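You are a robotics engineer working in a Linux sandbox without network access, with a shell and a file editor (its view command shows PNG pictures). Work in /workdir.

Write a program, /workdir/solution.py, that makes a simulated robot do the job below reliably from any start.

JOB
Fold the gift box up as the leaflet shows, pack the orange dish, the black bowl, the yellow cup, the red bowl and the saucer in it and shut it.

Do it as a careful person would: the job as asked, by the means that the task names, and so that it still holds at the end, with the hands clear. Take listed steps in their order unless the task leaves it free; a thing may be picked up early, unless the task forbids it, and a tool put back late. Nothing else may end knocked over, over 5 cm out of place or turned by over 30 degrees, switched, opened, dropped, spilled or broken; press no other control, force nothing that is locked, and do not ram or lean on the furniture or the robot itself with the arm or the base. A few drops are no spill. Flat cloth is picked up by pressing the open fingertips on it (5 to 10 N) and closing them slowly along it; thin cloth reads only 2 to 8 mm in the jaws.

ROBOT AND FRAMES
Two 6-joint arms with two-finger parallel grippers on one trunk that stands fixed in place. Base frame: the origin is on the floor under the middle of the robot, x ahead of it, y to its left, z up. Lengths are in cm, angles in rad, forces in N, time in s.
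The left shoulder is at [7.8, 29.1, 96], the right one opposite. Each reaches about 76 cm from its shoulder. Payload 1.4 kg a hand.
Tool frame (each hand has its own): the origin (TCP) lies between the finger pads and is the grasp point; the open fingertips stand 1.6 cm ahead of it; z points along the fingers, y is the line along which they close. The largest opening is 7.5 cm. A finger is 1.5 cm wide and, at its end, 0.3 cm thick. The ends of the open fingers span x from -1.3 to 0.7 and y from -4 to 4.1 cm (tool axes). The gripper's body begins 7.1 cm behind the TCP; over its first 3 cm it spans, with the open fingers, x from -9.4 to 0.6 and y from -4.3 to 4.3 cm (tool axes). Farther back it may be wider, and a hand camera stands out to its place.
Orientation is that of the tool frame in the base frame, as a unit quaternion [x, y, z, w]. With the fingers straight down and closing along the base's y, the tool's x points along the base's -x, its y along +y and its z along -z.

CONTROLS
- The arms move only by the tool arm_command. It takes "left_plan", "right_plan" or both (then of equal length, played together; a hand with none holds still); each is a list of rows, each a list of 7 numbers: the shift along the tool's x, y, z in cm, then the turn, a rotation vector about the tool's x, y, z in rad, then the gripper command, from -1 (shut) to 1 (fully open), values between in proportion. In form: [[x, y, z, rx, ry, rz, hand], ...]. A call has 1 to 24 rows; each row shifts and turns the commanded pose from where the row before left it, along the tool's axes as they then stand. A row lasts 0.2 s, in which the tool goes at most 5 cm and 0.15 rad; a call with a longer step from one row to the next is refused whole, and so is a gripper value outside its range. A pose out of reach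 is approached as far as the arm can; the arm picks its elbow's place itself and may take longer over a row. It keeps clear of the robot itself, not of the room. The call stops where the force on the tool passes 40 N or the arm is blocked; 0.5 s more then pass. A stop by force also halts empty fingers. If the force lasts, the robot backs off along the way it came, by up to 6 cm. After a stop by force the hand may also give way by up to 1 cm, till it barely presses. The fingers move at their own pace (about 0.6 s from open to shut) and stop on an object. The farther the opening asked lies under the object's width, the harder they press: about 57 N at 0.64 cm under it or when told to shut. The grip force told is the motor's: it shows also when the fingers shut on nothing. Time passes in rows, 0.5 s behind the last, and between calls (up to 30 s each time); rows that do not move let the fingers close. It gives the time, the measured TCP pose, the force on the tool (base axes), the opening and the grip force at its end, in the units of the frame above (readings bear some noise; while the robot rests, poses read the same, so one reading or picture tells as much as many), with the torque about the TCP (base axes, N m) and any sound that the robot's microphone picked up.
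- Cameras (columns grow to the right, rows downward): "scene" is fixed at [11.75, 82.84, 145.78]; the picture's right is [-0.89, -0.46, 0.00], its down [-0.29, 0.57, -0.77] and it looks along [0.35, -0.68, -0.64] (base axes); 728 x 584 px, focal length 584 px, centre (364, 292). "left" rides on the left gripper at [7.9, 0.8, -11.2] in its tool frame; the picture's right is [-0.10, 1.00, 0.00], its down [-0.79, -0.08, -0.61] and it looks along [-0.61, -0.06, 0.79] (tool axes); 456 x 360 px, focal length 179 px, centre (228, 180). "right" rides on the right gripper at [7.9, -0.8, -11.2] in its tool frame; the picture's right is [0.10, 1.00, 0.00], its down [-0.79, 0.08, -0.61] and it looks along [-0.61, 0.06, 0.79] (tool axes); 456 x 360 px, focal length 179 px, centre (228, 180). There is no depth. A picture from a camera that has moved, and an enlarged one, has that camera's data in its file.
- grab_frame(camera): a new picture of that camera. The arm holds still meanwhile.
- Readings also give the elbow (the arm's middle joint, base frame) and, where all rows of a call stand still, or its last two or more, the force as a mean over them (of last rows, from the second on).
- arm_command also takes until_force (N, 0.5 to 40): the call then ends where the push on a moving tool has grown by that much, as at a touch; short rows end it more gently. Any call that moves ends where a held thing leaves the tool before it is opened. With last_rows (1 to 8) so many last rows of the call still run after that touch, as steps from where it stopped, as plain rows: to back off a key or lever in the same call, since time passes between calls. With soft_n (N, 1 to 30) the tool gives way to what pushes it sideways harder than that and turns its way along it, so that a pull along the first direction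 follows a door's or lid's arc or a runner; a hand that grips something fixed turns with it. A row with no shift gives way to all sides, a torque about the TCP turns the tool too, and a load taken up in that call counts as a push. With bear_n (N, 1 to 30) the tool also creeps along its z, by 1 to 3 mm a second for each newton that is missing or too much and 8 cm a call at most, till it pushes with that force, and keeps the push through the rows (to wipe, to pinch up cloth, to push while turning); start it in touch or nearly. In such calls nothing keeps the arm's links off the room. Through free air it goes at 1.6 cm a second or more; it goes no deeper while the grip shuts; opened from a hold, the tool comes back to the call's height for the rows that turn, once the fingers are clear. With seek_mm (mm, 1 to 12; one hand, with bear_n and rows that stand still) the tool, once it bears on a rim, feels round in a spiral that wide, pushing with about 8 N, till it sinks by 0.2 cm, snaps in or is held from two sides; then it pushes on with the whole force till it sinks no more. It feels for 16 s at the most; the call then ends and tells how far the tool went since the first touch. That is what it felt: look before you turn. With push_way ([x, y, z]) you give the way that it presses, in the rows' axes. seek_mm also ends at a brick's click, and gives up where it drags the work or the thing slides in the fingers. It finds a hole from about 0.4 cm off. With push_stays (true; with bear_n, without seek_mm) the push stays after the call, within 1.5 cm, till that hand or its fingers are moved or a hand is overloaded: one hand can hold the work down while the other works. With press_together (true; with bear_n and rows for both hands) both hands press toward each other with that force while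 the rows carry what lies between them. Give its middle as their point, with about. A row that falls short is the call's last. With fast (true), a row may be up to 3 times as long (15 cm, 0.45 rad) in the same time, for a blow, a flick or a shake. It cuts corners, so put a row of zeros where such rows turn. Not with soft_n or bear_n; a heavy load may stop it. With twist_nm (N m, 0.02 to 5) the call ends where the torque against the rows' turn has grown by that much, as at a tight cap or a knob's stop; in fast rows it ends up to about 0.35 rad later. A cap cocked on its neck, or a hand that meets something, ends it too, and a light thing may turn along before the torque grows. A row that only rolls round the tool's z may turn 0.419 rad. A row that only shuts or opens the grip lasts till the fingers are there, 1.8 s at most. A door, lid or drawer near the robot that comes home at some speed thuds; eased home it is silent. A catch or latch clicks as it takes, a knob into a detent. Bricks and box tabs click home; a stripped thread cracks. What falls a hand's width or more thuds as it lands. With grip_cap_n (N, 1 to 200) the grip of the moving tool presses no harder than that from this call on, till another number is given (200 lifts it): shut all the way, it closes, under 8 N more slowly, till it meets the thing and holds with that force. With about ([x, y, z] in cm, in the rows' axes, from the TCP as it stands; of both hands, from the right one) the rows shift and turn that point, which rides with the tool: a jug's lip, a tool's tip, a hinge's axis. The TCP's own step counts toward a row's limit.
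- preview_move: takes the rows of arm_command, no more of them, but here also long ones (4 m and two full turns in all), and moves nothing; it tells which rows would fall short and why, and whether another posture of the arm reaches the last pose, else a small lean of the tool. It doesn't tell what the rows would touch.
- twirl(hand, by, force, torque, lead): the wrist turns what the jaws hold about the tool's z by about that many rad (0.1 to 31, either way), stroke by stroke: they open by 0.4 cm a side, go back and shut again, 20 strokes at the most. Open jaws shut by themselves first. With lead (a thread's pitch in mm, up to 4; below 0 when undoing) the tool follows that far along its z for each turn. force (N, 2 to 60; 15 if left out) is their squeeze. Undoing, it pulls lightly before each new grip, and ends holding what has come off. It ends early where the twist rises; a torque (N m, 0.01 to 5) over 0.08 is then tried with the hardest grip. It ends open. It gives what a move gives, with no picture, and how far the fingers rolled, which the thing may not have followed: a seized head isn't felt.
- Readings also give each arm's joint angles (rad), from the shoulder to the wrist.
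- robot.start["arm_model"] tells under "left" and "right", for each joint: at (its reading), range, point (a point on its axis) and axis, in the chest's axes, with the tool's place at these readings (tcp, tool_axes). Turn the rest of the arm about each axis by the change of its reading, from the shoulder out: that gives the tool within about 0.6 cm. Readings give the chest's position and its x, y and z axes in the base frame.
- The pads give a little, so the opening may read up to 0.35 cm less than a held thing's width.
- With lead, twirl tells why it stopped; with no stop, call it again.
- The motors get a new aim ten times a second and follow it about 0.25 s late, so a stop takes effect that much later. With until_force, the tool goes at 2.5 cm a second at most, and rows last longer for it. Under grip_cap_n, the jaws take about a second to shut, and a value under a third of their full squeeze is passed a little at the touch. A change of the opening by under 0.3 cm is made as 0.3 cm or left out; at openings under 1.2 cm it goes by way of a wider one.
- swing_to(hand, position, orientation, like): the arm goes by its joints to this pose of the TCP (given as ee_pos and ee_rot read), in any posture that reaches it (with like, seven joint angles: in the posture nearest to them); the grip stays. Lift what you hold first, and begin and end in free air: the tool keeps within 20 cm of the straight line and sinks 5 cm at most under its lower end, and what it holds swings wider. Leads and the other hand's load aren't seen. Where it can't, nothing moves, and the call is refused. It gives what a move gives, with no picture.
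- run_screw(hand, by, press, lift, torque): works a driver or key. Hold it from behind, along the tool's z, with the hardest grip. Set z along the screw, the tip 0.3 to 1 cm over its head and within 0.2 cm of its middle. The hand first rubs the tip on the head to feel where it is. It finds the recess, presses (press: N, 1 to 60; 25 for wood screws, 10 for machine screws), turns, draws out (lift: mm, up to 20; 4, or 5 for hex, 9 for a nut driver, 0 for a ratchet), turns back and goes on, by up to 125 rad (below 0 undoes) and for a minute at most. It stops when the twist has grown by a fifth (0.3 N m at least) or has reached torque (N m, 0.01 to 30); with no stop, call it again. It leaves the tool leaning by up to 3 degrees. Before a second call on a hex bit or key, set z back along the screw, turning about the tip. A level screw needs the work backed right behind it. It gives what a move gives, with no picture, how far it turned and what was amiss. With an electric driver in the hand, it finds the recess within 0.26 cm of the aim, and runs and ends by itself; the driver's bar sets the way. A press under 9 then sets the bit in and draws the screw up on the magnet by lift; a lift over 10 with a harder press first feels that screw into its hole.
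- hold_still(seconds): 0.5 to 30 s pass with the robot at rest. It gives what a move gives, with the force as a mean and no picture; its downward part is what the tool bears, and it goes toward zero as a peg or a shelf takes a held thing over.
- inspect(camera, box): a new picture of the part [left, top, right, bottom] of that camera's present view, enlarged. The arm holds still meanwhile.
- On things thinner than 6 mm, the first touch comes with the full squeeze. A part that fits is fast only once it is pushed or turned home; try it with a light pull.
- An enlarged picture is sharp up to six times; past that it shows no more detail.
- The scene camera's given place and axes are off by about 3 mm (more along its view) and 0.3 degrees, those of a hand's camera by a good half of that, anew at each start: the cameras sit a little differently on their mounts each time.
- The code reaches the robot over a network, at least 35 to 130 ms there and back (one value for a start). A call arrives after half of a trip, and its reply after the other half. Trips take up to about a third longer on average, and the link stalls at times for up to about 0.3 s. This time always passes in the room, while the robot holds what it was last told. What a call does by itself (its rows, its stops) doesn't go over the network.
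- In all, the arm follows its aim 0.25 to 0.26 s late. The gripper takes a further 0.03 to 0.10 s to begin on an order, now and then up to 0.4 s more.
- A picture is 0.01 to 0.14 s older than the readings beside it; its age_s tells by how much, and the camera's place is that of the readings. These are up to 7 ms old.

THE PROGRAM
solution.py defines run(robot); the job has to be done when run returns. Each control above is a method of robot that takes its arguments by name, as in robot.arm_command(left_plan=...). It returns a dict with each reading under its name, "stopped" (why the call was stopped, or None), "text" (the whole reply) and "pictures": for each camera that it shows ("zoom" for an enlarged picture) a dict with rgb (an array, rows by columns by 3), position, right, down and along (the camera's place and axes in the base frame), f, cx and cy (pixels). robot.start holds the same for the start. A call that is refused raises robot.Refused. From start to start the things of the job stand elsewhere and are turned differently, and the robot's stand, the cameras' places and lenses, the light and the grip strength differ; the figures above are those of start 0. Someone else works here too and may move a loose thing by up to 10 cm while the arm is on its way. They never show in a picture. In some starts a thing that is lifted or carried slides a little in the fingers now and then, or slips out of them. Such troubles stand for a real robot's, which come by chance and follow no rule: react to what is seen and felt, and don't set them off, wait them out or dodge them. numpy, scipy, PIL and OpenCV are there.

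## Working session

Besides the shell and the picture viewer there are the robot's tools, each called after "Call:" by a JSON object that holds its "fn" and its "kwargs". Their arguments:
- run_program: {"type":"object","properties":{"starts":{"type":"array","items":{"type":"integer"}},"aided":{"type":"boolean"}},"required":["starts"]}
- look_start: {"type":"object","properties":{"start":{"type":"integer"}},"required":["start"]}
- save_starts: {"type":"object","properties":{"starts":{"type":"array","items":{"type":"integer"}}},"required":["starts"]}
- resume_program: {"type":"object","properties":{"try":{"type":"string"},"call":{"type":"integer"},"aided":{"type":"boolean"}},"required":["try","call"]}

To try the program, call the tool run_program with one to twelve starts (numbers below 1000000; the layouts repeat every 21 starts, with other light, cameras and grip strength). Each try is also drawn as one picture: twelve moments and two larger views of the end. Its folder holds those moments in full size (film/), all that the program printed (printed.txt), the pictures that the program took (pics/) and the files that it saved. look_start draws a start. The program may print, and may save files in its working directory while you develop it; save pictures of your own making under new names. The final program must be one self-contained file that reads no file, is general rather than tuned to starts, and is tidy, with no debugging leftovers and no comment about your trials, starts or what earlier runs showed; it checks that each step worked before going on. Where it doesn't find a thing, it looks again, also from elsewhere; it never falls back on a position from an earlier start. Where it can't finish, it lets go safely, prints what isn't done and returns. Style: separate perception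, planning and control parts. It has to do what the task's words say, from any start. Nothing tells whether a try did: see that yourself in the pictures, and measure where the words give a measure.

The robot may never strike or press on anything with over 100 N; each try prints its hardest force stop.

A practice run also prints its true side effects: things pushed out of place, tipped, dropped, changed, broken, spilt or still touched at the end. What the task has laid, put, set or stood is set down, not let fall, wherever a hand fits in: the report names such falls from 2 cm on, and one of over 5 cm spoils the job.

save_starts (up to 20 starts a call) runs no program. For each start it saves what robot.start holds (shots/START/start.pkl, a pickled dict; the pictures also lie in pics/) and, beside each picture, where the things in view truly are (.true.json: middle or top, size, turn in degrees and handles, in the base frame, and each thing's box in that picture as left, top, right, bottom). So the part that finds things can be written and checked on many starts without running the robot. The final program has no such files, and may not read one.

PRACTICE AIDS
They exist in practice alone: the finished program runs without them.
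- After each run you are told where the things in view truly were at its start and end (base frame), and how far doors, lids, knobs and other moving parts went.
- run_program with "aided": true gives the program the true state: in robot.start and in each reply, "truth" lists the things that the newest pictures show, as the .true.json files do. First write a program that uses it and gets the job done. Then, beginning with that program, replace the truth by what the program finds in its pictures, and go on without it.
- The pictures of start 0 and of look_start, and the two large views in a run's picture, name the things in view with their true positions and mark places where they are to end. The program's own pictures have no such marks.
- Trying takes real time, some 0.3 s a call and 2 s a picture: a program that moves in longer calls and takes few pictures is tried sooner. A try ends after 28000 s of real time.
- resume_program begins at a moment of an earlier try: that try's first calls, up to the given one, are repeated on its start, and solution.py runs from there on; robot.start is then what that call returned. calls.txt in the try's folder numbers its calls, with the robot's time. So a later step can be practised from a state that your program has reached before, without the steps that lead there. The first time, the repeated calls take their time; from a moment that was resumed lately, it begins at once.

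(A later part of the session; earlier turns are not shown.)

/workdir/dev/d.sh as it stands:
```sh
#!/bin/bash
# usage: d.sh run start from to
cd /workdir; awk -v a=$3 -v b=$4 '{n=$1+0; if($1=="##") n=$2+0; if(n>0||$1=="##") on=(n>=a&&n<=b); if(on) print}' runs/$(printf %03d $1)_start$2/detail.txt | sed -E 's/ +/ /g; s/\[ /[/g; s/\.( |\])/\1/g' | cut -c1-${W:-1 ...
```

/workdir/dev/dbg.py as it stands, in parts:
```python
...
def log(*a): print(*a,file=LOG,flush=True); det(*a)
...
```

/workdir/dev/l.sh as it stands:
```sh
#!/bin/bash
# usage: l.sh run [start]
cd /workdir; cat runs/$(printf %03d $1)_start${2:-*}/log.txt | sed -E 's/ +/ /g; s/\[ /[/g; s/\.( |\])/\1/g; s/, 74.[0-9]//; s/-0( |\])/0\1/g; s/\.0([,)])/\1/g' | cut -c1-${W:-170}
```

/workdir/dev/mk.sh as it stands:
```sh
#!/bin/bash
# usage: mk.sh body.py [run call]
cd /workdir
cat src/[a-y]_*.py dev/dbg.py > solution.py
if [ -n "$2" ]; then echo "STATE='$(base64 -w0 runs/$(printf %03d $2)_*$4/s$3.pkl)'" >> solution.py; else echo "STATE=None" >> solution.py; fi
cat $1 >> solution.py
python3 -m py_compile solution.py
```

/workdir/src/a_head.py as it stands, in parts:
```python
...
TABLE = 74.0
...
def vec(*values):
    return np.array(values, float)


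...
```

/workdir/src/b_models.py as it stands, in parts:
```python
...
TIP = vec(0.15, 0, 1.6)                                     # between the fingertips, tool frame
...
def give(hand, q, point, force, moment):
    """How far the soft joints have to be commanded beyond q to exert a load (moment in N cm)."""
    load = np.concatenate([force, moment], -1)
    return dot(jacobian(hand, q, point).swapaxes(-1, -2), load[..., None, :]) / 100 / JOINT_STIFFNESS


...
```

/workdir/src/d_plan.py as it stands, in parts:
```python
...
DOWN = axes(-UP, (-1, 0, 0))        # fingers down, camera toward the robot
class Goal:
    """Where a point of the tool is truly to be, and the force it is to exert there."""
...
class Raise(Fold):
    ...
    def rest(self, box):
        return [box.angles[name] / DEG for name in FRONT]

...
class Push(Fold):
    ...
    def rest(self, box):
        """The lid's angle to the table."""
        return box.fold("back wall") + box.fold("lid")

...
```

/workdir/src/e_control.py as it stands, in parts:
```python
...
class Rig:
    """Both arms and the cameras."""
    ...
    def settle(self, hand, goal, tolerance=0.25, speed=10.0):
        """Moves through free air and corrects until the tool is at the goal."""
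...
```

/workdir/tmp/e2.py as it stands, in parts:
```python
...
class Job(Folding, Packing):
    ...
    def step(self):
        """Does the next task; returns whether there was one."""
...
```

```bash
cd /workdir && W=130 dev/l.sh 71 5 | grep -v "^ *!" | tail -42; echo; W=130 dev/l.sh 71 11 | sed -n 1,40p
```

```text
 l dev [-1.1 0.8 -0.7] 1.6 0.07 W2 5 8
380 Prise nw l(-0.4,-1,0,0.8) 17s 35,12,-8(e0.1) nw 0/1 
392 Prise nw l(1.4,-1,0,0.8) 25s 35,12,-9(e0.2) nw 20±3/19 
403 Bend nw l(-0.4,1,0) 26s 35,12,-8(e0.2) nw 60/60 
413 Flatten nw l(3.2,1,0,0.5) 30s 35,12,-11(e0.3) nw 98/101 
424 Prise Fw l(0.4,1,0,0.8) 27s 36,12,-12(e0.1) Fw -2±3/0 
440 Prise Fw l(-1.4,1,0,0.8) 22s 36,12,-13(e0.2) Fw -2±2/0 
456 Slide box l(3.1) 18s 34,7,1(e0.1) want [35 8 0] yaw/1.0 
466 Prise Fw l(-1.4,-1,0,0.8) 31s 34,7,0(e0.3) Fw -1/0 
486 Prise Fw l(0.4,-1,0,0.8) 22s 35,8,-2(e0.2) Fw -0/0 
502 Prise Fw l(-3.2,1,0,0.8) 32s 35,8,-2(e0.2) Fw -0±3/0 
523 Slide box r(3.1) 21s 32,-4,-10(e0.3) want [32 -4 -10] yaw/-10.0 
532 Prise Fw l(-3.2,-1,0,0.8) 29s 32,-4,-11(e0.2) Fw -1±3/0 
548 Prise Fw l(0.4,1,0.2,0.8) 28s 32,-4,-13(e0.2) Fw -1±2/0 
564 Prise Fw l(0.4,-1,-0.2,0.8) 28s 33,-4,-14(e0.3) Fw 1±3/0 
580 Slide box r(3.1) 24s 35,8,-1(e0.3) want [35 8 0] yaw/0.0 
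591 Prise Fw l(-1.4,1,0.2,0.8) 30s 35,8,-1(e0.1) Fw -0±3/0 
610 Prise Fw l(-1.4,-1,-0.2,0.8) 33s 35,8,-3(e0.4) Fw 2±3/1 
630 Slide box l(3.1) 18s 34,3,1(e0.3) want [35 4 0] yaw/1.0 
640 Prise Fw l(0.4,1,-0.2,0.8) 26s 34,3,2(e0.3) Fw 2/2 
659 Prise Fw l(-1.4,1,-0.2,0.8) 23s 34,3,2(e0.3) Fw 1±3/2 
678 Slide box l(3.1) 18s 35,7,1(e0.3) want [35 8 0] yaw/1.0 
688 Prise Fw l(-3.2,1,0.2,0.8) 26s 35,7,1(e0.3) Fw 2/2 
707 Prise Fw l(-3.2,-1,-0.2,0.8) 33s 35,8,-0(e0.4) Fw 1±2/2 
727 Slide box l(3.1) 18s 35,3,-9(e0.2) want [35 4 -10] yaw/-9.0 
737 Prise Fw l(0.4,1,0,0.8) 0s 35,3,-9(e0.2) Fw 1 
 def main(job): job.work()
 ~~~~~~~~^^
 File "solution.py", line 3060, in work
 if not self.step():
 ~~~~~~~~~^^
 File "solution.py", line 3050, in step
 self.carry_out(task)
 ~~~~~~~~~~~~~~^^^^^^
 File "solution.py", line 3187, in carry_out
 try: _carry_out(self,task)
 ~~~~~~~~~~^^^^^^^^^^^
 File "solution.py", line 3022, in carry_out
 raise Failed(f"no attempt to {task} has worked")
sol.Failed: no attempt to prise the far wing has worked

end 737 t1481 wall 1247

begin 52,-9,19(e0.2) ['black bowl', 'yellow cup', 'red bowl', 'saucer']
3 Prise ns r(0,1,0,0.5) 53s 51,-9,19(e0.4) ns 10±2/9 
16 Prise ns r(-5.8,-1,0,0.5) 29s 51,-9,18(e0.3) ns 12/13 
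31 Drag box r(2.1) 30s 50,-8,24(e0.3) want [50 -8 30] yaw/24.0 
46 Bend ns l(5.8,1,0.3) 26s 51,-8,25(e0.4) ns 60/62 
57 Prise iw r(1.5,1,0.2,0.8) 33s 51,-9,25(e0.3) iw 14/17 
71 Drag box r(2.1) 26s 47,-8,11(e0.6) want [44 -8 0] yaw/11.0 
85 Drag box r(2.1) 26s 45,-8,1(e0.6) want [44 -8 0] yaw/1.0 
99 Prise fs r(5.8,-1,0.2,0.8) 37s 45,-8,2(e0.5) fs 18±3/19 
114 Bend fs r(0,-1,0.2) 25s 45,-8,2(e0.5) fs 62/63 
 132 STOP row 24 (right hand): the arm was blocked (hand on s
 r dev [-10.4 -3.2 -7.7] 13.3 0.43 W1 24 24
125 Flatten fs r(0,1,0,0.5) 20s 45,-8,2(e1) fs 63/99 
134 Drag box r(2.1) 29s 44,-8,-0(e0.6) want [44 -8 0] yaw/0.0 
149 Flatten fs r(5.8,1,0,0.5) 40s 40,-8,-3(e0.4) fs 77/80 
162 Drag box r(2.1) 32s 44,-8,-1(e0.6) want [44 -8 0] yaw/-2.0 
177 Flatten fs r(5.8,1,-0.2,0.5) 40s 42,-7,-3(e0.4) fs 80/83 
191 Flatten ns r(5.8,-1,-0.5,0.5) 26s 42,-7,-3(e0.5) ns 77/79 
202 Flatten ns r(0,-1,-0.3,0.5) 22s 43,-7,-2(e0.6) ns 79/82 
212 Flatten ns r(0,-1,-0.2,0.5) 21s 43,-7,-1(e0.7) ns 80/83 
221 Swing nfe r(0.7,1,1.6) 40s 43,-7,-1(e0.6) nfe 88/86 
238 Swing ffe r(-0.7,1,-1.2) 29s 44,-7,-1(e0.6) ffe 89/86 
252 Swing nbe l(-0.7,-1,-1.6) 42s 43,-7,2(e0.6) nbe 88/86 
271 Drag box r(2.1) 27s 44,7,16(e0.7) want [44 8 20] yaw/16.0 
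285 Swing fbe l(0.7,-1,1.4) 39s 44,7,16(e0.6) fbe 86/85 
302 Raise iw r(1.5,1,0.3) 32s 44,7,16(e0.5) fw 46/49 wt 8±4/1 iw 25±5/24 
315 Break iw r(1.5,1,0.3) 30s 44,7,17(e0.5) fw 47/49 wt 41±5/40 iw 17±6/18 
327 Tuck iw r(0,1,0.2) 42s 43,7,16(e0.5) fw 90/52 wt 76±3/40 iw 103±3/66 
343 Seat iw r(0,1,0) 20s 43,7,18(e0.8) fw 50/49 wt 53±5/40 iw 51±6/66 fs 77/84 
352 Tuck iw r(-1.5,1,0.2) 48s 44,8,17(e0.5) fw 50/52 wt 55±6/40 iw 48±6/67 
370 Tuck iw r(1.5,1,0.2) 40s 44,7,18(e0.5) fw 50/52 wt 58±5/40 iw 50±6/68 
387 Drag box r(3.1) 23s 46,-6,11(e0.5) want [47 -8 10] yaw/11.0 
400 Tuck iw r(0,1,0) 45s 46,-6,12(e0.6) fw 51/52 wt 57±5/40 iw 50±6/68 
418 Tuck iw r(1.5,1,0) 33s 46,-5,12(e0.6) fw 52/52 wt 57±5/40 iw 51±6/71 
433 Tuck iw r(-1.5,1,0) 42s 46,-5,12(e0.5) fw 50/52 wt 58±5/39 iw 51±6/71 
450 Drag box r(3.1) 22s 52,-8,14(e0.5) want [53 -8 20] yaw/14.0 
463 Tuck iw r(0,1,0.3) 50s 52,-8,14(e0.6) tilt8 fw 90±3/82 wt 74±2/44 iw 101/81 nofit[481, 482]
 ! drag the box: the box isn't as expected
483 Drag box r(3.1) 18s 52,-8,14(e2.7) tilt5 want [56 -8 30] yaw/14.0 nofit[489, 490, 491]
496 Seat iw r(-3,1,0) 25s 51,-4,14(e0.7) fw 53/52 wt 57±5/40 iw 52±6/71 nofit[500, 501]
```

```bash
cd /workdir && dev/d.sh 71 5 380 402 | grep -v look; dev/d.sh 71 5 424 502 | grep -v look | cut -c1-130; cat tmp/x3.py
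```

```text
## 380 Prise nw l(-0.4,-1.0,0.0,0.8) None
 387 l at [-7.3 21.6 0.3] goal [-7.3 21.6 0.3] drot [0 0 -0] F [0 0 -2] o 5.67 0.0 0.8 0.04 W8
 388 l at [-7.2 21.7 0.3] goal [-7.3 21.6 0.3] drot [0 0 -0] F [2 -1 -19] o 5.67 0.0 3.3 0.13 W22
 389 STOP row 5 (left hand): the force on the tool passed its
 l dev [-1.1 0.8 -0.7] 1.6 0.07 W2 5 8
 ! prise the near wing: stopped in row 5 (left hand): the force on the tool passed its limit at 40 N (the readings are from after the stop); the commanded pose is now the
380 Prise nw l(-0.4,-1.0,0.0,0.8) 17s 35,12,-8(e0.1) nw 0/1 
## 392 Prise nw l(1.4,-1.0,0.0,0.8) None
 396 l at [-7.3 23.5 0.3] goal [-7.3 23.4 0.3] drot [-0 1 -0] F [1 -0 -6] o 5.67 0.2 0.7 0.02 W6
 397 l at [-7.2 23.6 0.3] goal [-7.3 23.4 0.3] drot [0 0 -0] F [2 -1 -21] o 5.67 0.0 3.2 0.11 W20
 398 l at [-8.1 23.6 0.3] goal [-7.8 23.4 0.3] drot [0 1 -0] F [3 -0 -20] o 3.78 13.4 1.3 0.04 W13
 399 l at [-8.3 23.3 0.4] goal [-8 23.6 0.4] drot [-1 0 -0] F [2 0 -18] o 3.78 13.2 3.5 0.11 W19
 400 l at [-8.2 23.4 0.5] goal [-7.9 23.6 0.4] drot [-1 1 0] F [-2 -0 -16] o 3.78 12.7 4.5 0.15 W14
 402 l at [-8.2 23.7 4.8] goal [-8 23.6 4.4] drot [-0 -0 0] F [0 -0 -2] o 5.48 0.1 0.8 0.02 W3
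392 Prise nw l(1.4,-1.0,0.0,0.8) 25s 35,12,-9(e0.2) nw 20±3/19 
## 424 Prise Fw l(0.4,1.0,0.0,0.8) None
 431 l at [8.3 21.8 0.2] goal [7.3 21.6 0.3] drot [1 -2 -0] F [-1 -0 -5] o 5.69 0.8 2.8 0.12 W9
 435 l at [7.2 21.7 0.1] goal [6.4 21.4 0.3] drot [1 -1 -0] F [-1 -1 -4] o 5.69 0.8 2.6 0.11 W9
 436 l at [7.4 21.7 0.1] goal [6.4 21.4 0.3] drot [1 -1 -0] F [-2 -1 -26] o 5.67 0.1 7.3 0.22 W22
 437 l at [8.6 21.7 0.1] goal [7.9 21.6 0.3] drot [0 -0 -1] F [-3 -1 -27] o 3.74 7.3 7.8 0.24 W20
 438 l at [8.3 21.7 -0.1] goal [8.6 21.7 0.2] drot [-0 2 -0] F [1 -1 -25] o 3.02 0.0 9.1 0.30 W22
 439 l at [9.7 21.8 4 ] goal [8.6 21.7 4.2] drot [0 -3 -0] F [-3 1 6] o 5.52 0.0 1.5 0.09 W3
424 Prise Fw l(0.4,1.0,0.0,0.8) 27s 36,12,-12(e0.1) Fw -2±3/0 
## 440 Prise Fw l(-1.4,1.0,0.0,0.8) None
 446 l at [8.7 23.7 0.2] goal [7.3 23.4 0.3] drot [1 -2 -0] F [-2 -1 -5] o 5.52 0.1 2.9 0.13 W6
 450 l at [7 23.5 0.1] goal [6.1 23.2 0.3] drot [1 -2 -0] F [-1 -1 -5] o 5.52 0.3 3.0 0.13 W8
 451 l at [7.1 23.4 0 ] goal [6.1 23.2 0.3] drot [1 -1 -0] F [-2 -1 -22] o 5.52 0.0 7.6 0.23 W21
 452 l at [8.8 23.5 0 ] goal [7.9 23.4 0.3] drot [-0 -0 -1] F [-4 -1 -28] o 3.76 10.1 8.2 0.25 W20
 453 l at [8.6 23.4 0 ] goal [8.7 23.5 0.1] drot [-1 2 -1] F [0 -1 -25] o 3.09 0.0 9.6 0.31 W23
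 454 l at [9.7 23.4 3.6] goal [8.8 23.5 4.1] drot [-0 -2 -0] F [-3 1 6] o 5.5 0.1 1.6 0.09 W4
440 Prise Fw l(-1.4,1.0,0.0,0.8) 22s 36,12,-13(e0.2) Fw -2±2/0 
## 456 Slide box l(3.1) None
 462 l at [-2.3 -9.2 3.1] goal [-4 -8.3 3.4] drot [-2 -3 0] F [-2 1 -1] o 0.88 49.7 1.7 0.10 W8
 463 l at [-0.4 -13.8 3.2] goal [-2.2 -13.1 3.4] drot [-1 -3 -1] F [-2 -1 -2] o 0.88 49.9 2.1 0.11 W6
 464 l at [-2.4 -13.2 3.2] goal [-3.9 -12.4 3.4] drot [-2 -4 -0] F [-2 -0 0] o 0.88 50.4 2.0 0.10 W5
456 Slide box l(3.1) 18s 34,7,1(e0.1) want [35 8 0] yaw/1.0 
## 466 Prise Fw l(-1.4,-1.0,0.0,0.8) None
 472 l at [9.2 23.1 0.3] goal [7.2 23.4 0.3] drot [-0 -4 0] F [-2 1 -4] o 5.65 0.0 2.9 0.13 W8
 476 l at [7.7 23.4 0.3] goal [5.7 23.7 0.3] drot [-0 -4 -0] F [-2 1 -6] o 5.67 0.1 2.9 0.12 W12
 480 l at [7.1 23.4 0.3] goal [5.3 23.7 0.3] drot [-0 -4 -0] F [-2 0 -3] o 5.67 0.1 2.3 0.11 W7
 481 l at [7.3 23.4 0.2] goal [5.3 23.7 0.3] drot [-0 -3 -0] F [-2 1 -23] o 5.65 0.0 6.1 0.20 W20
 482 l at [8.4 23.4 0.2] goal [7.8 23.4 0.3] drot [0 -0 1] F [-3 1 -24] o 3.57 3.3 5.9 0.20 W20
 483 l at [8.2 23.5 0.1] goal [8.4 23.4 0.3] drot [1 1 1] F [1 2 -26] o 3.11 0.1 8.2 0.28 W23
 484 l at [10.2 23.5 4.7] goal [8.4 23.4 4.2] drot [-0 -5 1] F [-3 -1 5] o 5.5 0.0 1.7 0.09 W3
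466 Prise Fw l(-1.4,-1.0,0.0,0.8) 31s 34,7,0(e0.3) Fw -1/0 
## 486 Prise Fw l(0.4,-1.0,0.0,0.8) None
 492 l at [8.9 21.4 0.2] goal [7.3 21.6 0.3] drot [-0 -3 0] F [-2 0 -5] o 5.5 0.5 2.9 0.12 W8
 496 l at [7.5 21.4 0.2] goal [5.9 21.8 0.3] drot [-1 -3 -0] F [-2 0 -3] o 5.5 0.4 2.3 0.11 W8
 497 l at [7.6 21.5 0.1] goal [5.9 21.8 0.3] drot [-1 -2 -0] F [-2 1 -23] o 5.48 0.0 6.3 0.20 W21
 498 l at [8.6 21.4 0.1] goal [7.8 21.6 0.3] drot [0 -0 0] F [-3 1 -26] o 3.63 4.8 6.4 0.20 W20
 499 l at [8.4 21.2 0 ] goal [8.6 21.4 0.2] drot [1 2 1] F [2 3 -31] o 3.21 0.0 8.4 0.28 W25
 500 l at [10 21.5 4.1] goal [8.6 21.4 4.2] drot [0 -4 0] F [-3 -1 5] o 5.46 0.0 1.6 0.08 W3
486 Prise Fw l(0.4,-1.0,0.0,0.8) 22s 35,8,-2(e0.2) Fw -0/0 
## 502 Prise Fw l(-3.2,1.0,0.0,0.8) None
502 Prise Fw l(-3.2,1.0,0.0,0.8) 32s 35,8,-2(e0.2) Fw -0±3/0 
def landing(self, crease, gap, share, inner, outer, press, thrust):
    width = crease.span + (inner+outer) * gap - 0.15
    goal = crease.pinch(crease.rest, width, width - 0.1, press, (1 - gap) * thrust, outer*gap)
    return goal.but(moment=goal.moment - share * press * width * crease.axis)
def main(job):
    for name in ['near side','far side','near wing','flap']:
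        task=Prise(name,job.box)
        c=job.planner.choose(task,job.box)
        if c==math.inf: continue
        hand,style=job.get_ready(task,4); arm=job.arms[hand]; out=[]
        for inner,outer,share,press,thrust in ((.6,1,.35,19,2),(1.1,1,.35,19,2),(1.1,1,.15,19,2),(1.1,1,.15,19,-2),(1.1,1,.15,12,2),(1.1,1,.0,14,0),(1.1,1,.35,19,2)):
          try:
            crease=task.section(job.box,style); seated=crease.span-task.SEAT
            L=lambda gap:landing(task,crease,gap,share,inner,outer,press,thrust)
            job.land(hand,L(1.0))
            path=[L(g) for g in (.8,.6,.4,.2,0)]
            job.insist(hand,path+[path[-1].but(opening=seated-.33)],4,dwell=3,grip_cap_n=200)
            s=f'{arm.squeeze:.0f}/{arm.opening-crease.span:.2f}'
            job.insist(hand,[path[-1].but(opening=seated-.66)],4,dwell=3,grip_cap_n=200)
            s+=f'>{arm.squeeze:.0f}/{arm.opening-crease.span:.2f}'
            path=[path[-1].but(opening=seated+gap,force=-6*UP) for gap in (0,.4,.8,1.3)]
            job.insist(hand,path+[unloaded(path[-1]).but(3*UP)],6)
          except Setback as e:
            s='stop'; job.let_go_of_all(); job.get_ready(task,4)
          out.append(s)
          job.belief.loosen_place(.4); job.review(hand,[])
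        log(short(name),hand[0],np.round(style,1),' '.join(out))
```

```bash
cd /workdir && dev/d.sh 71 5 403 431 | cut -c1-150; ls runs/071_start5 | head -8; sed -n '412,426p' runs/071_start5/calls.txt | cut -c1-220
```

```text
 403 look hand sh0.95/53/0 35,12,-9(e0.2) nw 20±3/19
## 403 Bend nw l(-0.4,1.0,0.0) None
 406 look hand sh0.91/102/2 35,12,-9(e0.3) nw 19±2/19
 408 l at [-9.3 21.7 0.3] goal [-9.5 21.6 0.1] drot [0 -0 -0] F [-0 0 -9] o 4.39 6.1 2.8 0.09 W18
 409 STOP row 9 (left hand): the held thing left the tool; th
 410 l at [-5.5 21.4 3.1] goal [-6.6 21.6 2.9] drot [-1 -2 -0] F [-1 1 -9] o 0.21 49.4 1.8 0.04 W13
 412 l at [-10.3 21.4 6.8] goal [-9.6 21.6 7 ] drot [-1 1 0] F [0 -1 5] o 3.38 0.1 1.3 0.04 W3
 413 look hand sh0.94/103/1 35,12,-8(e0.2) nw 60/60
403 Bend nw l(-0.4,1.0,0.0) 26s 35,12,-8(e0.2) nw 60/60 
## 413 Flatten nw l(3.2,1.0,0.0,0.5) None
 415 look hand sh0.95/98/1 35,12,-8(e0.3) nw 59/60
 417 l at [-3.6 25.3 0.2] goal [-3.5 25.2 0.3] drot [-0 0 -0] F [-0 -0 -16] o 7.37 0.1 4.5 0.16 W18
 419 STOP row 3 (left hand): the held thing left the tool; th
 421 l at [-3.2 25.3 0.3] goal [-3.5 25.2 0.4] drot [-0 -1 0] F [3 -0 -17] o 1.09 0.1 5.7 0.20 W25
 423 l at [1.1 25.8 5.1] goal [-1.3 25.2 6 ] drot [0 -8 0] F [-3 -5 22] o 6.09 0.0 2.3 0.08 W3
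 424 look hand sh0.93/117/5 35,12,-11(e0.3) nw 98/101
413 Flatten nw l(3.2,1.0,0.0,0.5) 30s 35,12,-11(e0.3) nw 98/101 
## 424 Prise Fw l(0.4,1.0,0.0,0.8) None
 427 look hand sh0.95/54/2 35,12,-11(e0.2) nw 98/101
 431 l at [8.3 21.8 0.2] goal [7.3 21.6 0.3] drot [1 -2 -0] F [-1 -0 -5] o 5.69 0.8 2.8 0.12 W9
424 Prise Fw l(0.4,1.0,0.0,0.8) 27s 36,12,-12(e0.1) Fw -2±3/0 
calls.txt
detail.txt
film
film.png
log.txt
o0000.jpg
o0003.jpg
o0007.jpg
412 946.1 s arm_command
413 946.2 s grab_frame
414 948.9 s arm_command
415 948.9 s grab_frame
416 950.4 s arm_command
417 952.2 s arm_command
418 957.7 s arm_command
419 959.4 s arm_command
420 964.9 s arm_command
421 966.6 s arm_command
422 971.2 s hold_still
423 976.0 s arm_command
424 976.1 s grab_frame
425 982.3 s arm_command
426 983.9 s arm_command
```

```bash
cd /workdir && W=120 dev/l.sh 71 1 | grep -v "^ *!" | cut -c1-110 | head -64
```

```text
begin 47,8,-1(e0.3) ['orange dish', 'black bowl', 'yellow cup', 'red bowl', 'saucer']
0 Prise ns l(5.8,1,0,0.6) 56s 47,8,-2(e0.3) ns 13±3/11 
13 Bend ns l(0,1,0.2) 23s 47,8,-1(e0.4) ns 58/58 
23 Drag box r(2.1) 25s 39,1,-10(e0.6) want [38 0 -10] yaw/-10.0 
36 Prise iw r(0,1,0.2,0.8) 26s 39,1,-10(e0.6) iw -1/0 
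50 Prise iw r(-1.5,1,0.2,0.8) 22s 39,1,-10(e0.6) iw -0/0 
65 Prise iw r(1.5,1,0.2,0.8) 27s 39,1,-10(e0.7) iw 11/14 
 88 STOP row 15 (left hand): the arm was blocked (hand on so
 l dev [-7.5 4.1 -7.2] 11.2 0.35 W2 15 15
78 Prise fs l(-5.8,1,0,0.8) 26s 39,1,-10(e0.4) fs -0/16 
90 Drag box r(2.1) 26s 39,-0,-3(e0.4) want [38 0 0] yaw/-3.0 
104 Bend fs r(5.8,1,0) 28s 38,-1,-3(e0.6) fs 63/64 
114 Flatten fs r(0,1,0,0.5) 22s 36,-0,-4(e0.4) fs 76/79 
122 Drag box r(2.1) 33s 41,0,0(e0.6) want [41 0 0] yaw/0.0 
137 Flatten fs l(0,-1,0,0.5) 30s 39,0,-2(e0.1) fs 81/82 
148 Flatten ns r(0,-1,-0.2,0.5) 31s 40,0,-2(e0.4) ns 73/76 
158 Flatten fs r(0,1,0,0.6) 24s 38,0,-4(e0.3) fs 81/83 
166 Flatten ns r(0,-1,-0.3,0.5) 24s 38,-0,-4(e0.5) ns 79/82 
176 Flatten ns l(0,1,0.3,0.5) 30s 38,0,-3(e0.5) ns 79/82 
187 Swing nfe r(0.7,1,1.6) 39s 38,0,-3(e0.5) nfe 88/86 
205 Swing ffe r(-0.7,1,-1.2) 29s 38,0,-3(e0.5) ffe 92/85 
217 Swing nbe l(-0.7,-1,-1.6) 42s 38,0,-3(e0.5) nbe 87/86 
234 Swing fbe l(0.7,-1,1.2) 40s 38,0,-4(e0.4) fbe 88/87 
251 Raise iw r(-1.5,1,0) 30s 38,0,-4(e0.5) fw 47/46 wt 5±5/1 iw 22±5/24 
264 Break iw r(0,1,0.3) 33s 38,0,-3(e0.6) fw 44/46 wt 49±5/47 iw 24±6/18 
277 Tuck iw r(0,1,0) 42s 39,0,-2(e0.2) fw 89/90 wt 76±3/73 iw 103±3/106 nofit[292]
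 299 TXT heard: click, click
292 Seat iw r(0,-1,0) 20s 38,0,-3(e0.4) fw 90/89 wt 90/90 iw 90/90 nofit[295]
301 Prise nw l(-0.4,-1,0,0.8) 25s 38,0,-3(e0.4) nw 1±3/0 
312 Prise nw l(1.4,-1,0,0.8) 17s 38,0,-4(e0.4) nw 0±3/0 
322 Prise nw l(1.4,1,0,0.8) 29s 38,0,-4(e0.5) nw 1±3/0 
335 Slide box r(3.1) 19s 41,-4,-0(e0.6) want [41 -4 0] yaw/0.0 
344 Prise nw l(3.2,-1,0,0.8) 25s 41,-4,0(e0.4) nw 1±2/0 
 366 STOP row 5 (left hand): the force on the tool passed its
 l dev [-0.5 -1.7 -1.8] 2.5 0.10 W1 5 8
357 Prise nw l(3.2,1,0,0.8) 21s 41,-4,0(e0.5) nw 1/1 
371 Slide box r(3.1) 20s 44,-4,10(e0.6) want [44 -4 10] yaw/10.0 
 389 STOP row 5 (left hand): the force on the tool passed its
 l dev [-0.8 -0.5 -2.2] 2.4 0.04 W1 5 8
380 Prise nw l(-0.4,1,0,0.8) 17s 44,-4,10(e0.4) nw 1/1 
396 Prise nw l(-0.4,1,0.2,0.8) 29s 44,-4,10(e0.5) nw 17±3/17 
409 Bend nw l(-0.4,1,0) 22s 45,-4,10(e0.4) nw 63/64 
419 Flatten nw l(-0.4,1,0.3,0.5) 22s 45,-4,10(e0.5) nw 92/96 
428 Prise Fw l(-1.4,-1,0,0.8) 23s 45,-4,11(e0.4) Fw 0/0 
 453 STOP row 5 (left hand): the force on the tool passed its
 l dev [-4.4 -0.1 -6.6] 8.0 0.18 W3 5 8
442 Prise Fw l(0.4,-1,0,0.8) 15s 45,-4,11(e0.5) Fw -0/1 
458 Slide box r(3.1) 19s 41,-4,-0(e0.5) want [41 -4 0] yaw/0.0 
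468 Prise Fw l(0.4,1,0,0.8) 35s 41,-4,1(e0.2) Fw 17±3/20 
482 Bend Fw l(0.4,1,0) 23s 41,-4,3(e0.2) Fw 64/64 
492 Flatten Fw l(0.4,-1,0,0.5) 28s 41,-4,3(e0.4) Fw 94/98 
502 Prise flap l(-3.5,-1,-0.2,0.8) 30s 41,-4,3(e0.2) flap 16±2/17 
515 Bend flap l(0,-1,0) 23s 40,-5,2(e0.4) flap 64/64 
525 Flatten flap l(0,-1,-0.3,0.6) 23s 40,-5,3(e0.3) flap 74/78 
534 Lift bw l(0,-1,-0.3) 37s 40,-5,3(e0.1) bw 13 lid 2/-1 
548 Push lid l(0,-1,0,-0.8) 34s 40,-5,3(e0.4) bw 39 lid -3/0 
562 Pack od r(5.5,0) 36s 40,-5,3(e0.4) at [-3.8 4.7 0.3] want [-3.7 4.9] true [-3.4 4.9 1.2] tilt 0 
581 Pack bb r(2.4,0) 33s 40,-5,3(e0.4) at [4 -4.3 0.3] want [3.7 -3.8] true [4 -3.9 1.3] tilt 0 nofit[593]
600 Pack yc r(0.8,0) 47s 40,-5,3(e0.4) at [-3.5 -3.8 0.3] want [-3.6 -3.7] true [-3.3 -3.6 1.4] tilt 0 
622 Pack rb l(3.9,0) 38s 40,-5,3(e0.4) at [4.3 5.2 0.3] want [3.8 5 ] true [4.5 5.2 1.3] tilt 0 
643 Pack saucer l(4.7,0.2) 15s 40,-5,3(e0.4) at [-6.8 52.3 0 ] want [0.2 0.5] true [-6.3 56.2 0.8] tilt 0 
647 Pack saucer l(0,0.2) 6s 40,-5,3(e0.4) at [-6.4 55.8 0 ] want [0.2 0.5] true [-6.3 56.2 0.8] tilt 0 
650 Slide box r(3.1) 17s 41,-0,-0(e0.5) want [41 0 0] yaw/0.0 
660 Pack saucer l(4.7,0) 36s 41,-0,-0(e0.4) at [0.1 0.8 0.3] want [0.2 0.5] true [0.4 0.9 1.1] tilt 0 
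```

```bash
cd /workdir && cat > tmp/x4.py <<'E'
_call=Rig.call
def call(self,name,**k):
    r=_call(self,name,**k)
    if name in('arm_command','hold_still'):
        a=self.arms['left']
        lag=-give('left',a.q,a.read_pose[0],a.wrench[:3],100*a.wrench[3:])
        log(self.robot.n,name[:4],len(k.get('left_plan',[])),'aim-q',((a.aim-a.q)*1000).round(),'lag',(lag*1000).round(),'sag',(a.sag*1000).round(),[l[:260] for l in r['text'].split('\n') if not l.startswith(('left_','right_','t:','chest','picture'))][:3] if r['stopped'] or self.robot.n==423 else '')
    return r
Rig.call=call
def main(job):
    job.step()
    job.rest('left')
    job.rig.settle('left',Goal(vec(35,25,TABLE+12),DOWN,TIP,3))
E
dev/mk.sh tmp/x4.py 71 413 start5; ls runs | tail -5; sed -n 1,60p src/c_see.py | head -5
```

```text
070_start7
071_start1
071_start10
071_start11
071_start5

# ======================================================================================
# Perception: the box, and the errors of arms and cameras
# ======================================================================================
```

Call:
{"fn": "resume_program", "kwargs": {"try": "071_start5", "call": 413, "aided": true}}

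```text
start 5: the program ran to its end; ended at 979 s after 13 calls; force stops 3, the hardest at 40 N; side effects: none; picture: runs/072_start5/film.png
truly, at the start (base frame, cm): gift box middle [29.5, -4.0, 74.1], turned 22.0 degrees; orange dish middle [48.4, -44.5, 74.9], turned 110.0 degrees; gift box inside top [29.4, -3.9, 74.3], turned 22.0 degrees; black bowl middle [39.1, -26.2, 75.0], turned 80.0 degrees; yellow cup middle [58.6, -30.3, 75.1], turned 22.0 degrees; red bowl middle [28.2, 33.3, 75.0], turned 31.0 degrees; saucer middle [47.9, 40.2, 74.8], turned 143.0 degrees; gift box right back ear middle [35.2, 10.4, 74.1], turned to 0.0 degrees (shut 90.0, open 0.0); gift box inner wall middle [35.9, -19.7, 74.1], turned to -0.0 degrees (shut 90.0, open 0.0); gift box wall top middle [34.9, -17.1, 74.1], turned to -0.0 degrees (shut 90.0, open 0.0); gift box back wall middle [25.2, 6.4, 74.1], turned to -0.0 degrees (shut 90.0, open 0.0); gift box right lid wing middle [30.0, 20.2, 74.1], turned to 0.0 degrees (shut 90.0, open 0.0); gift box front wall middle [33.8, -14.4, 74.1], turned to -0.0 degrees (shut 90.0, open 0.0); gift box lid middle [21.2, 16.3, 74.1], turned to -0.0 degrees (shut 90.0, open 0.0); gift box right side middle [39.4, 0.0, 74.1], turned to -0.0 degrees (shut 90.0, open 0.0); gift box left front ear middle [23.9, -18.5, 74.1], turned to -0.0 degrees (shut 90.0, open 0.0)
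truly, at the end (base frame, cm): gift box middle [35.0, 11.5, 74.2], turned -8.0 degrees; orange dish middle [48.4, -44.5, 74.9], turned 110.0 degrees; gift box inside top [35.1, 11.7, 74.3], turned -8.0 degrees; black bowl middle [39.1, -26.2, 75.0], turned 80.0 degrees; yellow cup middle [58.6, -30.3, 75.1], turned 22.0 degrees; red bowl middle [52.6, 55.5, 75.0], turned -14.0 degrees; saucer middle [62.5, 55.2, 74.8], turned 144.0 degrees; gift box left back ear middle [30.9, 20.8, 76.7], turned to 84.4 degrees (shut 90.0, open 0.0); gift box right back ear middle [41.5, 19.3, 76.7], turned to 84.7 degrees (shut 90.0, open 0.0); gift box back wall middle [36.6, 22.7, 74.2], turned to -0.0 degrees (shut 90.0, open 0.0); gift box left lid wing middle [30.7, 34.6, 76.1], turned to 97.5 degrees (shut 90.0, open 0.0); gift box lid middle [38.0, 33.3, 74.1], turned to 0.0 degrees (shut 90.0, open 0.0); gift box left side middle [26.9, 12.7, 76.7], turned to 89.2 degrees (shut 90.0, open 0.0); gift box right lid wing middle [47.6, 32.3, 74.2], turned to 0.4 degrees (shut 90.0, open 0.0); gift box right side middle [43.2, 10.4, 76.7], turned to 89.2 degrees (shut 90.0, open 0.0); gift box wall top middle [33.9, 3.3, 79.3], turned to 90.4 degrees (shut 90.0, open 0.0)
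truly, parts that move: gift box right back ear turns from 90 (shut) to 0 (open) degrees: 0 at the start, -17.9 to 148 on the way, 84.7 at the end; gift box inner wall turns from 90 (shut) to 0 (open) degrees: -0 at the start, -2 to 109 on the way, 88.8 at the end; gift box wall top turns from 90 (shut) to 0 (open) degrees: -0 at the start, -0 to 99.5 on the way, 90.4 at the end; gift box back wall turns from 90 (shut) to 0 (open) degrees: -0 at the start, -4.1 to 0.3 on the way, -0 at the end; gift box right lid wing turns from 90 (shut) to 0 (open) degrees: 0 at the start, 0 to 0.4 on the way, 0.4 at the end; gift box front wall turns from 90 (shut) to 0 (open) degrees: -0 at the start, -1 to 92.1 on the way, 89.4 at the end; gift box lid turns from 90 (shut) to 0 (open) degrees: -0 at the start, -0.7 to 3.9 on the way, 0 at the end; gift box right side turns from 90 (shut) to 0 (open) degrees: -0 at the start, -0 to 144.3 on the way, 89.2 at the end
```

```bash
cd /workdir && W=600 dev/l.sh 72
```

```text
414 arm_ 6 aim-q [-5 7 -23 2 11 -13] lag [5 -6 -21 -106 -5 -24] sag [-2 -10 3 -4 -12 1] 
416 arm_ 3 aim-q [-4 3 -4 -25 8 -13] lag [-1 1 -8 -66 5 -12] sag [-1 -10 -17 -9 3 -8] 
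417 arm_ 6 aim-q [1 63 35 49 -69 -11] lag [-3 63 39 41 -58 -12] sag [0 -14 -10 -14 0 -8] 
418 arm_ 24 aim-q [7 64 -33 -244 -87 -39] lag [9 47 -9 -302 -94 -58] sag [0 -14 -10 -14 0 -8] 
419 arm_ 3 aim-q [7 54 -20 -244 -85 -43] lag [11 47 -7 -300 -96 -57] sag [0 -14 -10 -14 0 -8] 
420 hold 0 aim-q [7 54 -20 -246 -87 -45] lag [9 53 -2 -288 -108 -53] sag [0 -14 -10 -14 0 -8] 
421 arm_ 21 aim-q [3 -26 -23 6 -2 2] lag [0 -8 -4 23 9 10] sag [0 -14 -10 -14 0 -8] 
413 Flatten nw l(3.2,1,0,0.5) 22s 35,12,-8(e0.2) nw 94/98 
423 arm_ 24 aim-q [-3 -29 -12 0 -20 8] lag [-2 -2 -1 21 7 4] sag [0 -14 -10 -14 0 -8] ["left joints allow a turn about the tool's z of: [1.571, -2.793]", 'stops so far: 3, the hardest at 40 N']
424 arm_ 13 aim-q [1 -5 -14 -16 1 3] lag [2 -5 -19 -115 -14 13] sag [1 -12 -6 -11 -11 3] 
425 arm_ 1 aim-q [-7 -34 -5 -3 12 -10] lag [-1 0 7 57 14 -4] sag [-3 -22 -8 -5 10 -2] 
426 arm_ 1 aim-q [-4 -1 8 -15 2 -5] lag [-2 7 8 7 3 -6] sag [-3 -17 1 -14 4 -5] 
end 426 t978 wall 25
```

```bash
cd /workdir && grep -rhoE "stopped in row [0-9]+ \((left|right) hand\): .*" runs/*/printed.txt runs/*/detail.txt runs/*/log.txt 2>/dev/null | sed -E 's/row [0-9]+ \((left|right) hand\)//' | cut -c1-330 | sort | uniq -c | sort -rn | head -12; for s in 1 5 10 11; do echo "== $s"; grep -A3 "left the tool" runs/071_start$s/detail.txt | grep -vE "look|^--" | sed -E 's/ +/ /g; s/\[ /[/g; s/\.( |\])/\1/g' | grep -E "STOP| o [2-7]" | cut -c1-110 | head -12; done
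```

```text
     24 stopped in : the force on the tool passed its limit at 40 N (the readings are from after the stop); the commanded pose is now the measured one
     18 stopped in : the held thing left the tool; the commanded pose is now the measured one
     16 stopped in : the arm was blocked (hand on something outside); the commanded pose is now the measured one
      8 stopped in : the held thing left the tool; the commanded 
      7 stopped in : the force on the tool passed its limit at 40
      6 stopped in : the arm was blocked (hand on something outside); the commanded pose is now the measured on
      5 stopped in : the arm was blocked (hand on something outsi
      4 stopped in : the held thing left the tool; the commanded p
      4 stopped in : the force on the tool passed its limit at 40 N (the readings are from after the stop); th
      4 stopped in : the force on the tool passed its limit at 40 N (the readings are from after the stop); t
      4 stopped in : the force on the tool passed its limit at 40 
      4 stopped in : the arm was blocked (hand on something outside); the commanded pose is now the measured o
== 1
== 5
 363 STOP row 11 (right hand): the held thing left the tool; 
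 364 STOP row 10 (right hand): the held thing left the tool; 
 409 STOP row 9 (left hand): the held thing left the tool; th
 412 l at [-10.3 21.4 6.8] goal [-9.6 21.6 7 ] drot [-1 1 0] F [0 -1 5] o 3.38 0.1 1.3 0.04 W3
 419 STOP row 3 (left hand): the held thing left the tool; th
 423 l at [1.1 25.8 5.1] goal [-1.3 25.2 6 ] drot [0 -8 0] F [-3 -5 22] o 6.09 0.0 2.3 0.08 W3
== 10
 20 STOP row 10 (right hand): the held thing left the tool; 
 23 STOP row 8 (right hand): the held thing left the tool; t
 24 STOP row 1 (right hand): the held thing left the tool; t
 25 r at [-10.7 0.1 7.7] goal [-10.4 -0 7.7] drot [1 1 -0] F [1 -0 -1] o 3.42 0.0 1.0 0.03 W3
 365 STOP row 9 (right hand): the held thing left the tool; t
 367 r at [0.4 -8.1 10.4] goal [-0 -7.8 9 ] drot [1 -2 -0] F [-0 1 -4] o 2.62 0.1 1.0 0.02 W3
 378 STOP row 9 (right hand): the held thing left the tool; t
 379 STOP row 5 (right hand): the held thing left the tool; t
 383 STOP row 11 (right hand): the held thing left the tool; 
 385 r at [1.1 -7.2 8.3] goal [1.5 -7.8 9 ] drot [2 1 0] F [0 -1 2] o 2.65 1.1 1.4 0.02 W4
 424 STOP row 11 (right hand): the held thing left the tool; 
 426 r at [-1.8 -7.1 8.8] goal [-1.5 -7.8 9 ] drot [2 0 0] F [1 -2 4] o 2.62 0.1 1.0 0.02 W4
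== 11
 120 STOP row 3 (right hand): the held thing left the tool; t
 121 r at [10.9 -0.1 0.6] goal [10.6 0 0.4] drot [-0 -0 -0] F [1 1 -10] o 4.45 1.1 3.5 0.08 W10
 124 r at [10.8 -0.2 7 ] goal [10.4 0 7.8] drot [-1 -1 0] F [-1 -1 3] o 3.3 0.2 1.9 0.03 W4
 361 STOP row 24 (right hand): the held thing left the tool; 
 362 STOP row 16 (right hand): the held thing left the tool; 
 363 STOP row 12 (right hand): the held thing left the tool; 
 378 STOP row 24 (right hand): the held thing left the tool; 
 379 STOP row 12 (right hand): the held thing left the tool; 
 383 STOP row 6 (right hand): the held thing left the tool; t
 385 r at [-2 -6.3 8.1] goal [-1.5 -7.8 9.1] drot [2 1 1] F [-0 -3 4] o 2.62 1.8 2.6 0.05 W7
 409 STOP row 24 (right hand): the held thing left the tool; 
 410 STOP row 17 (right hand): the held thing left the tool; 
```

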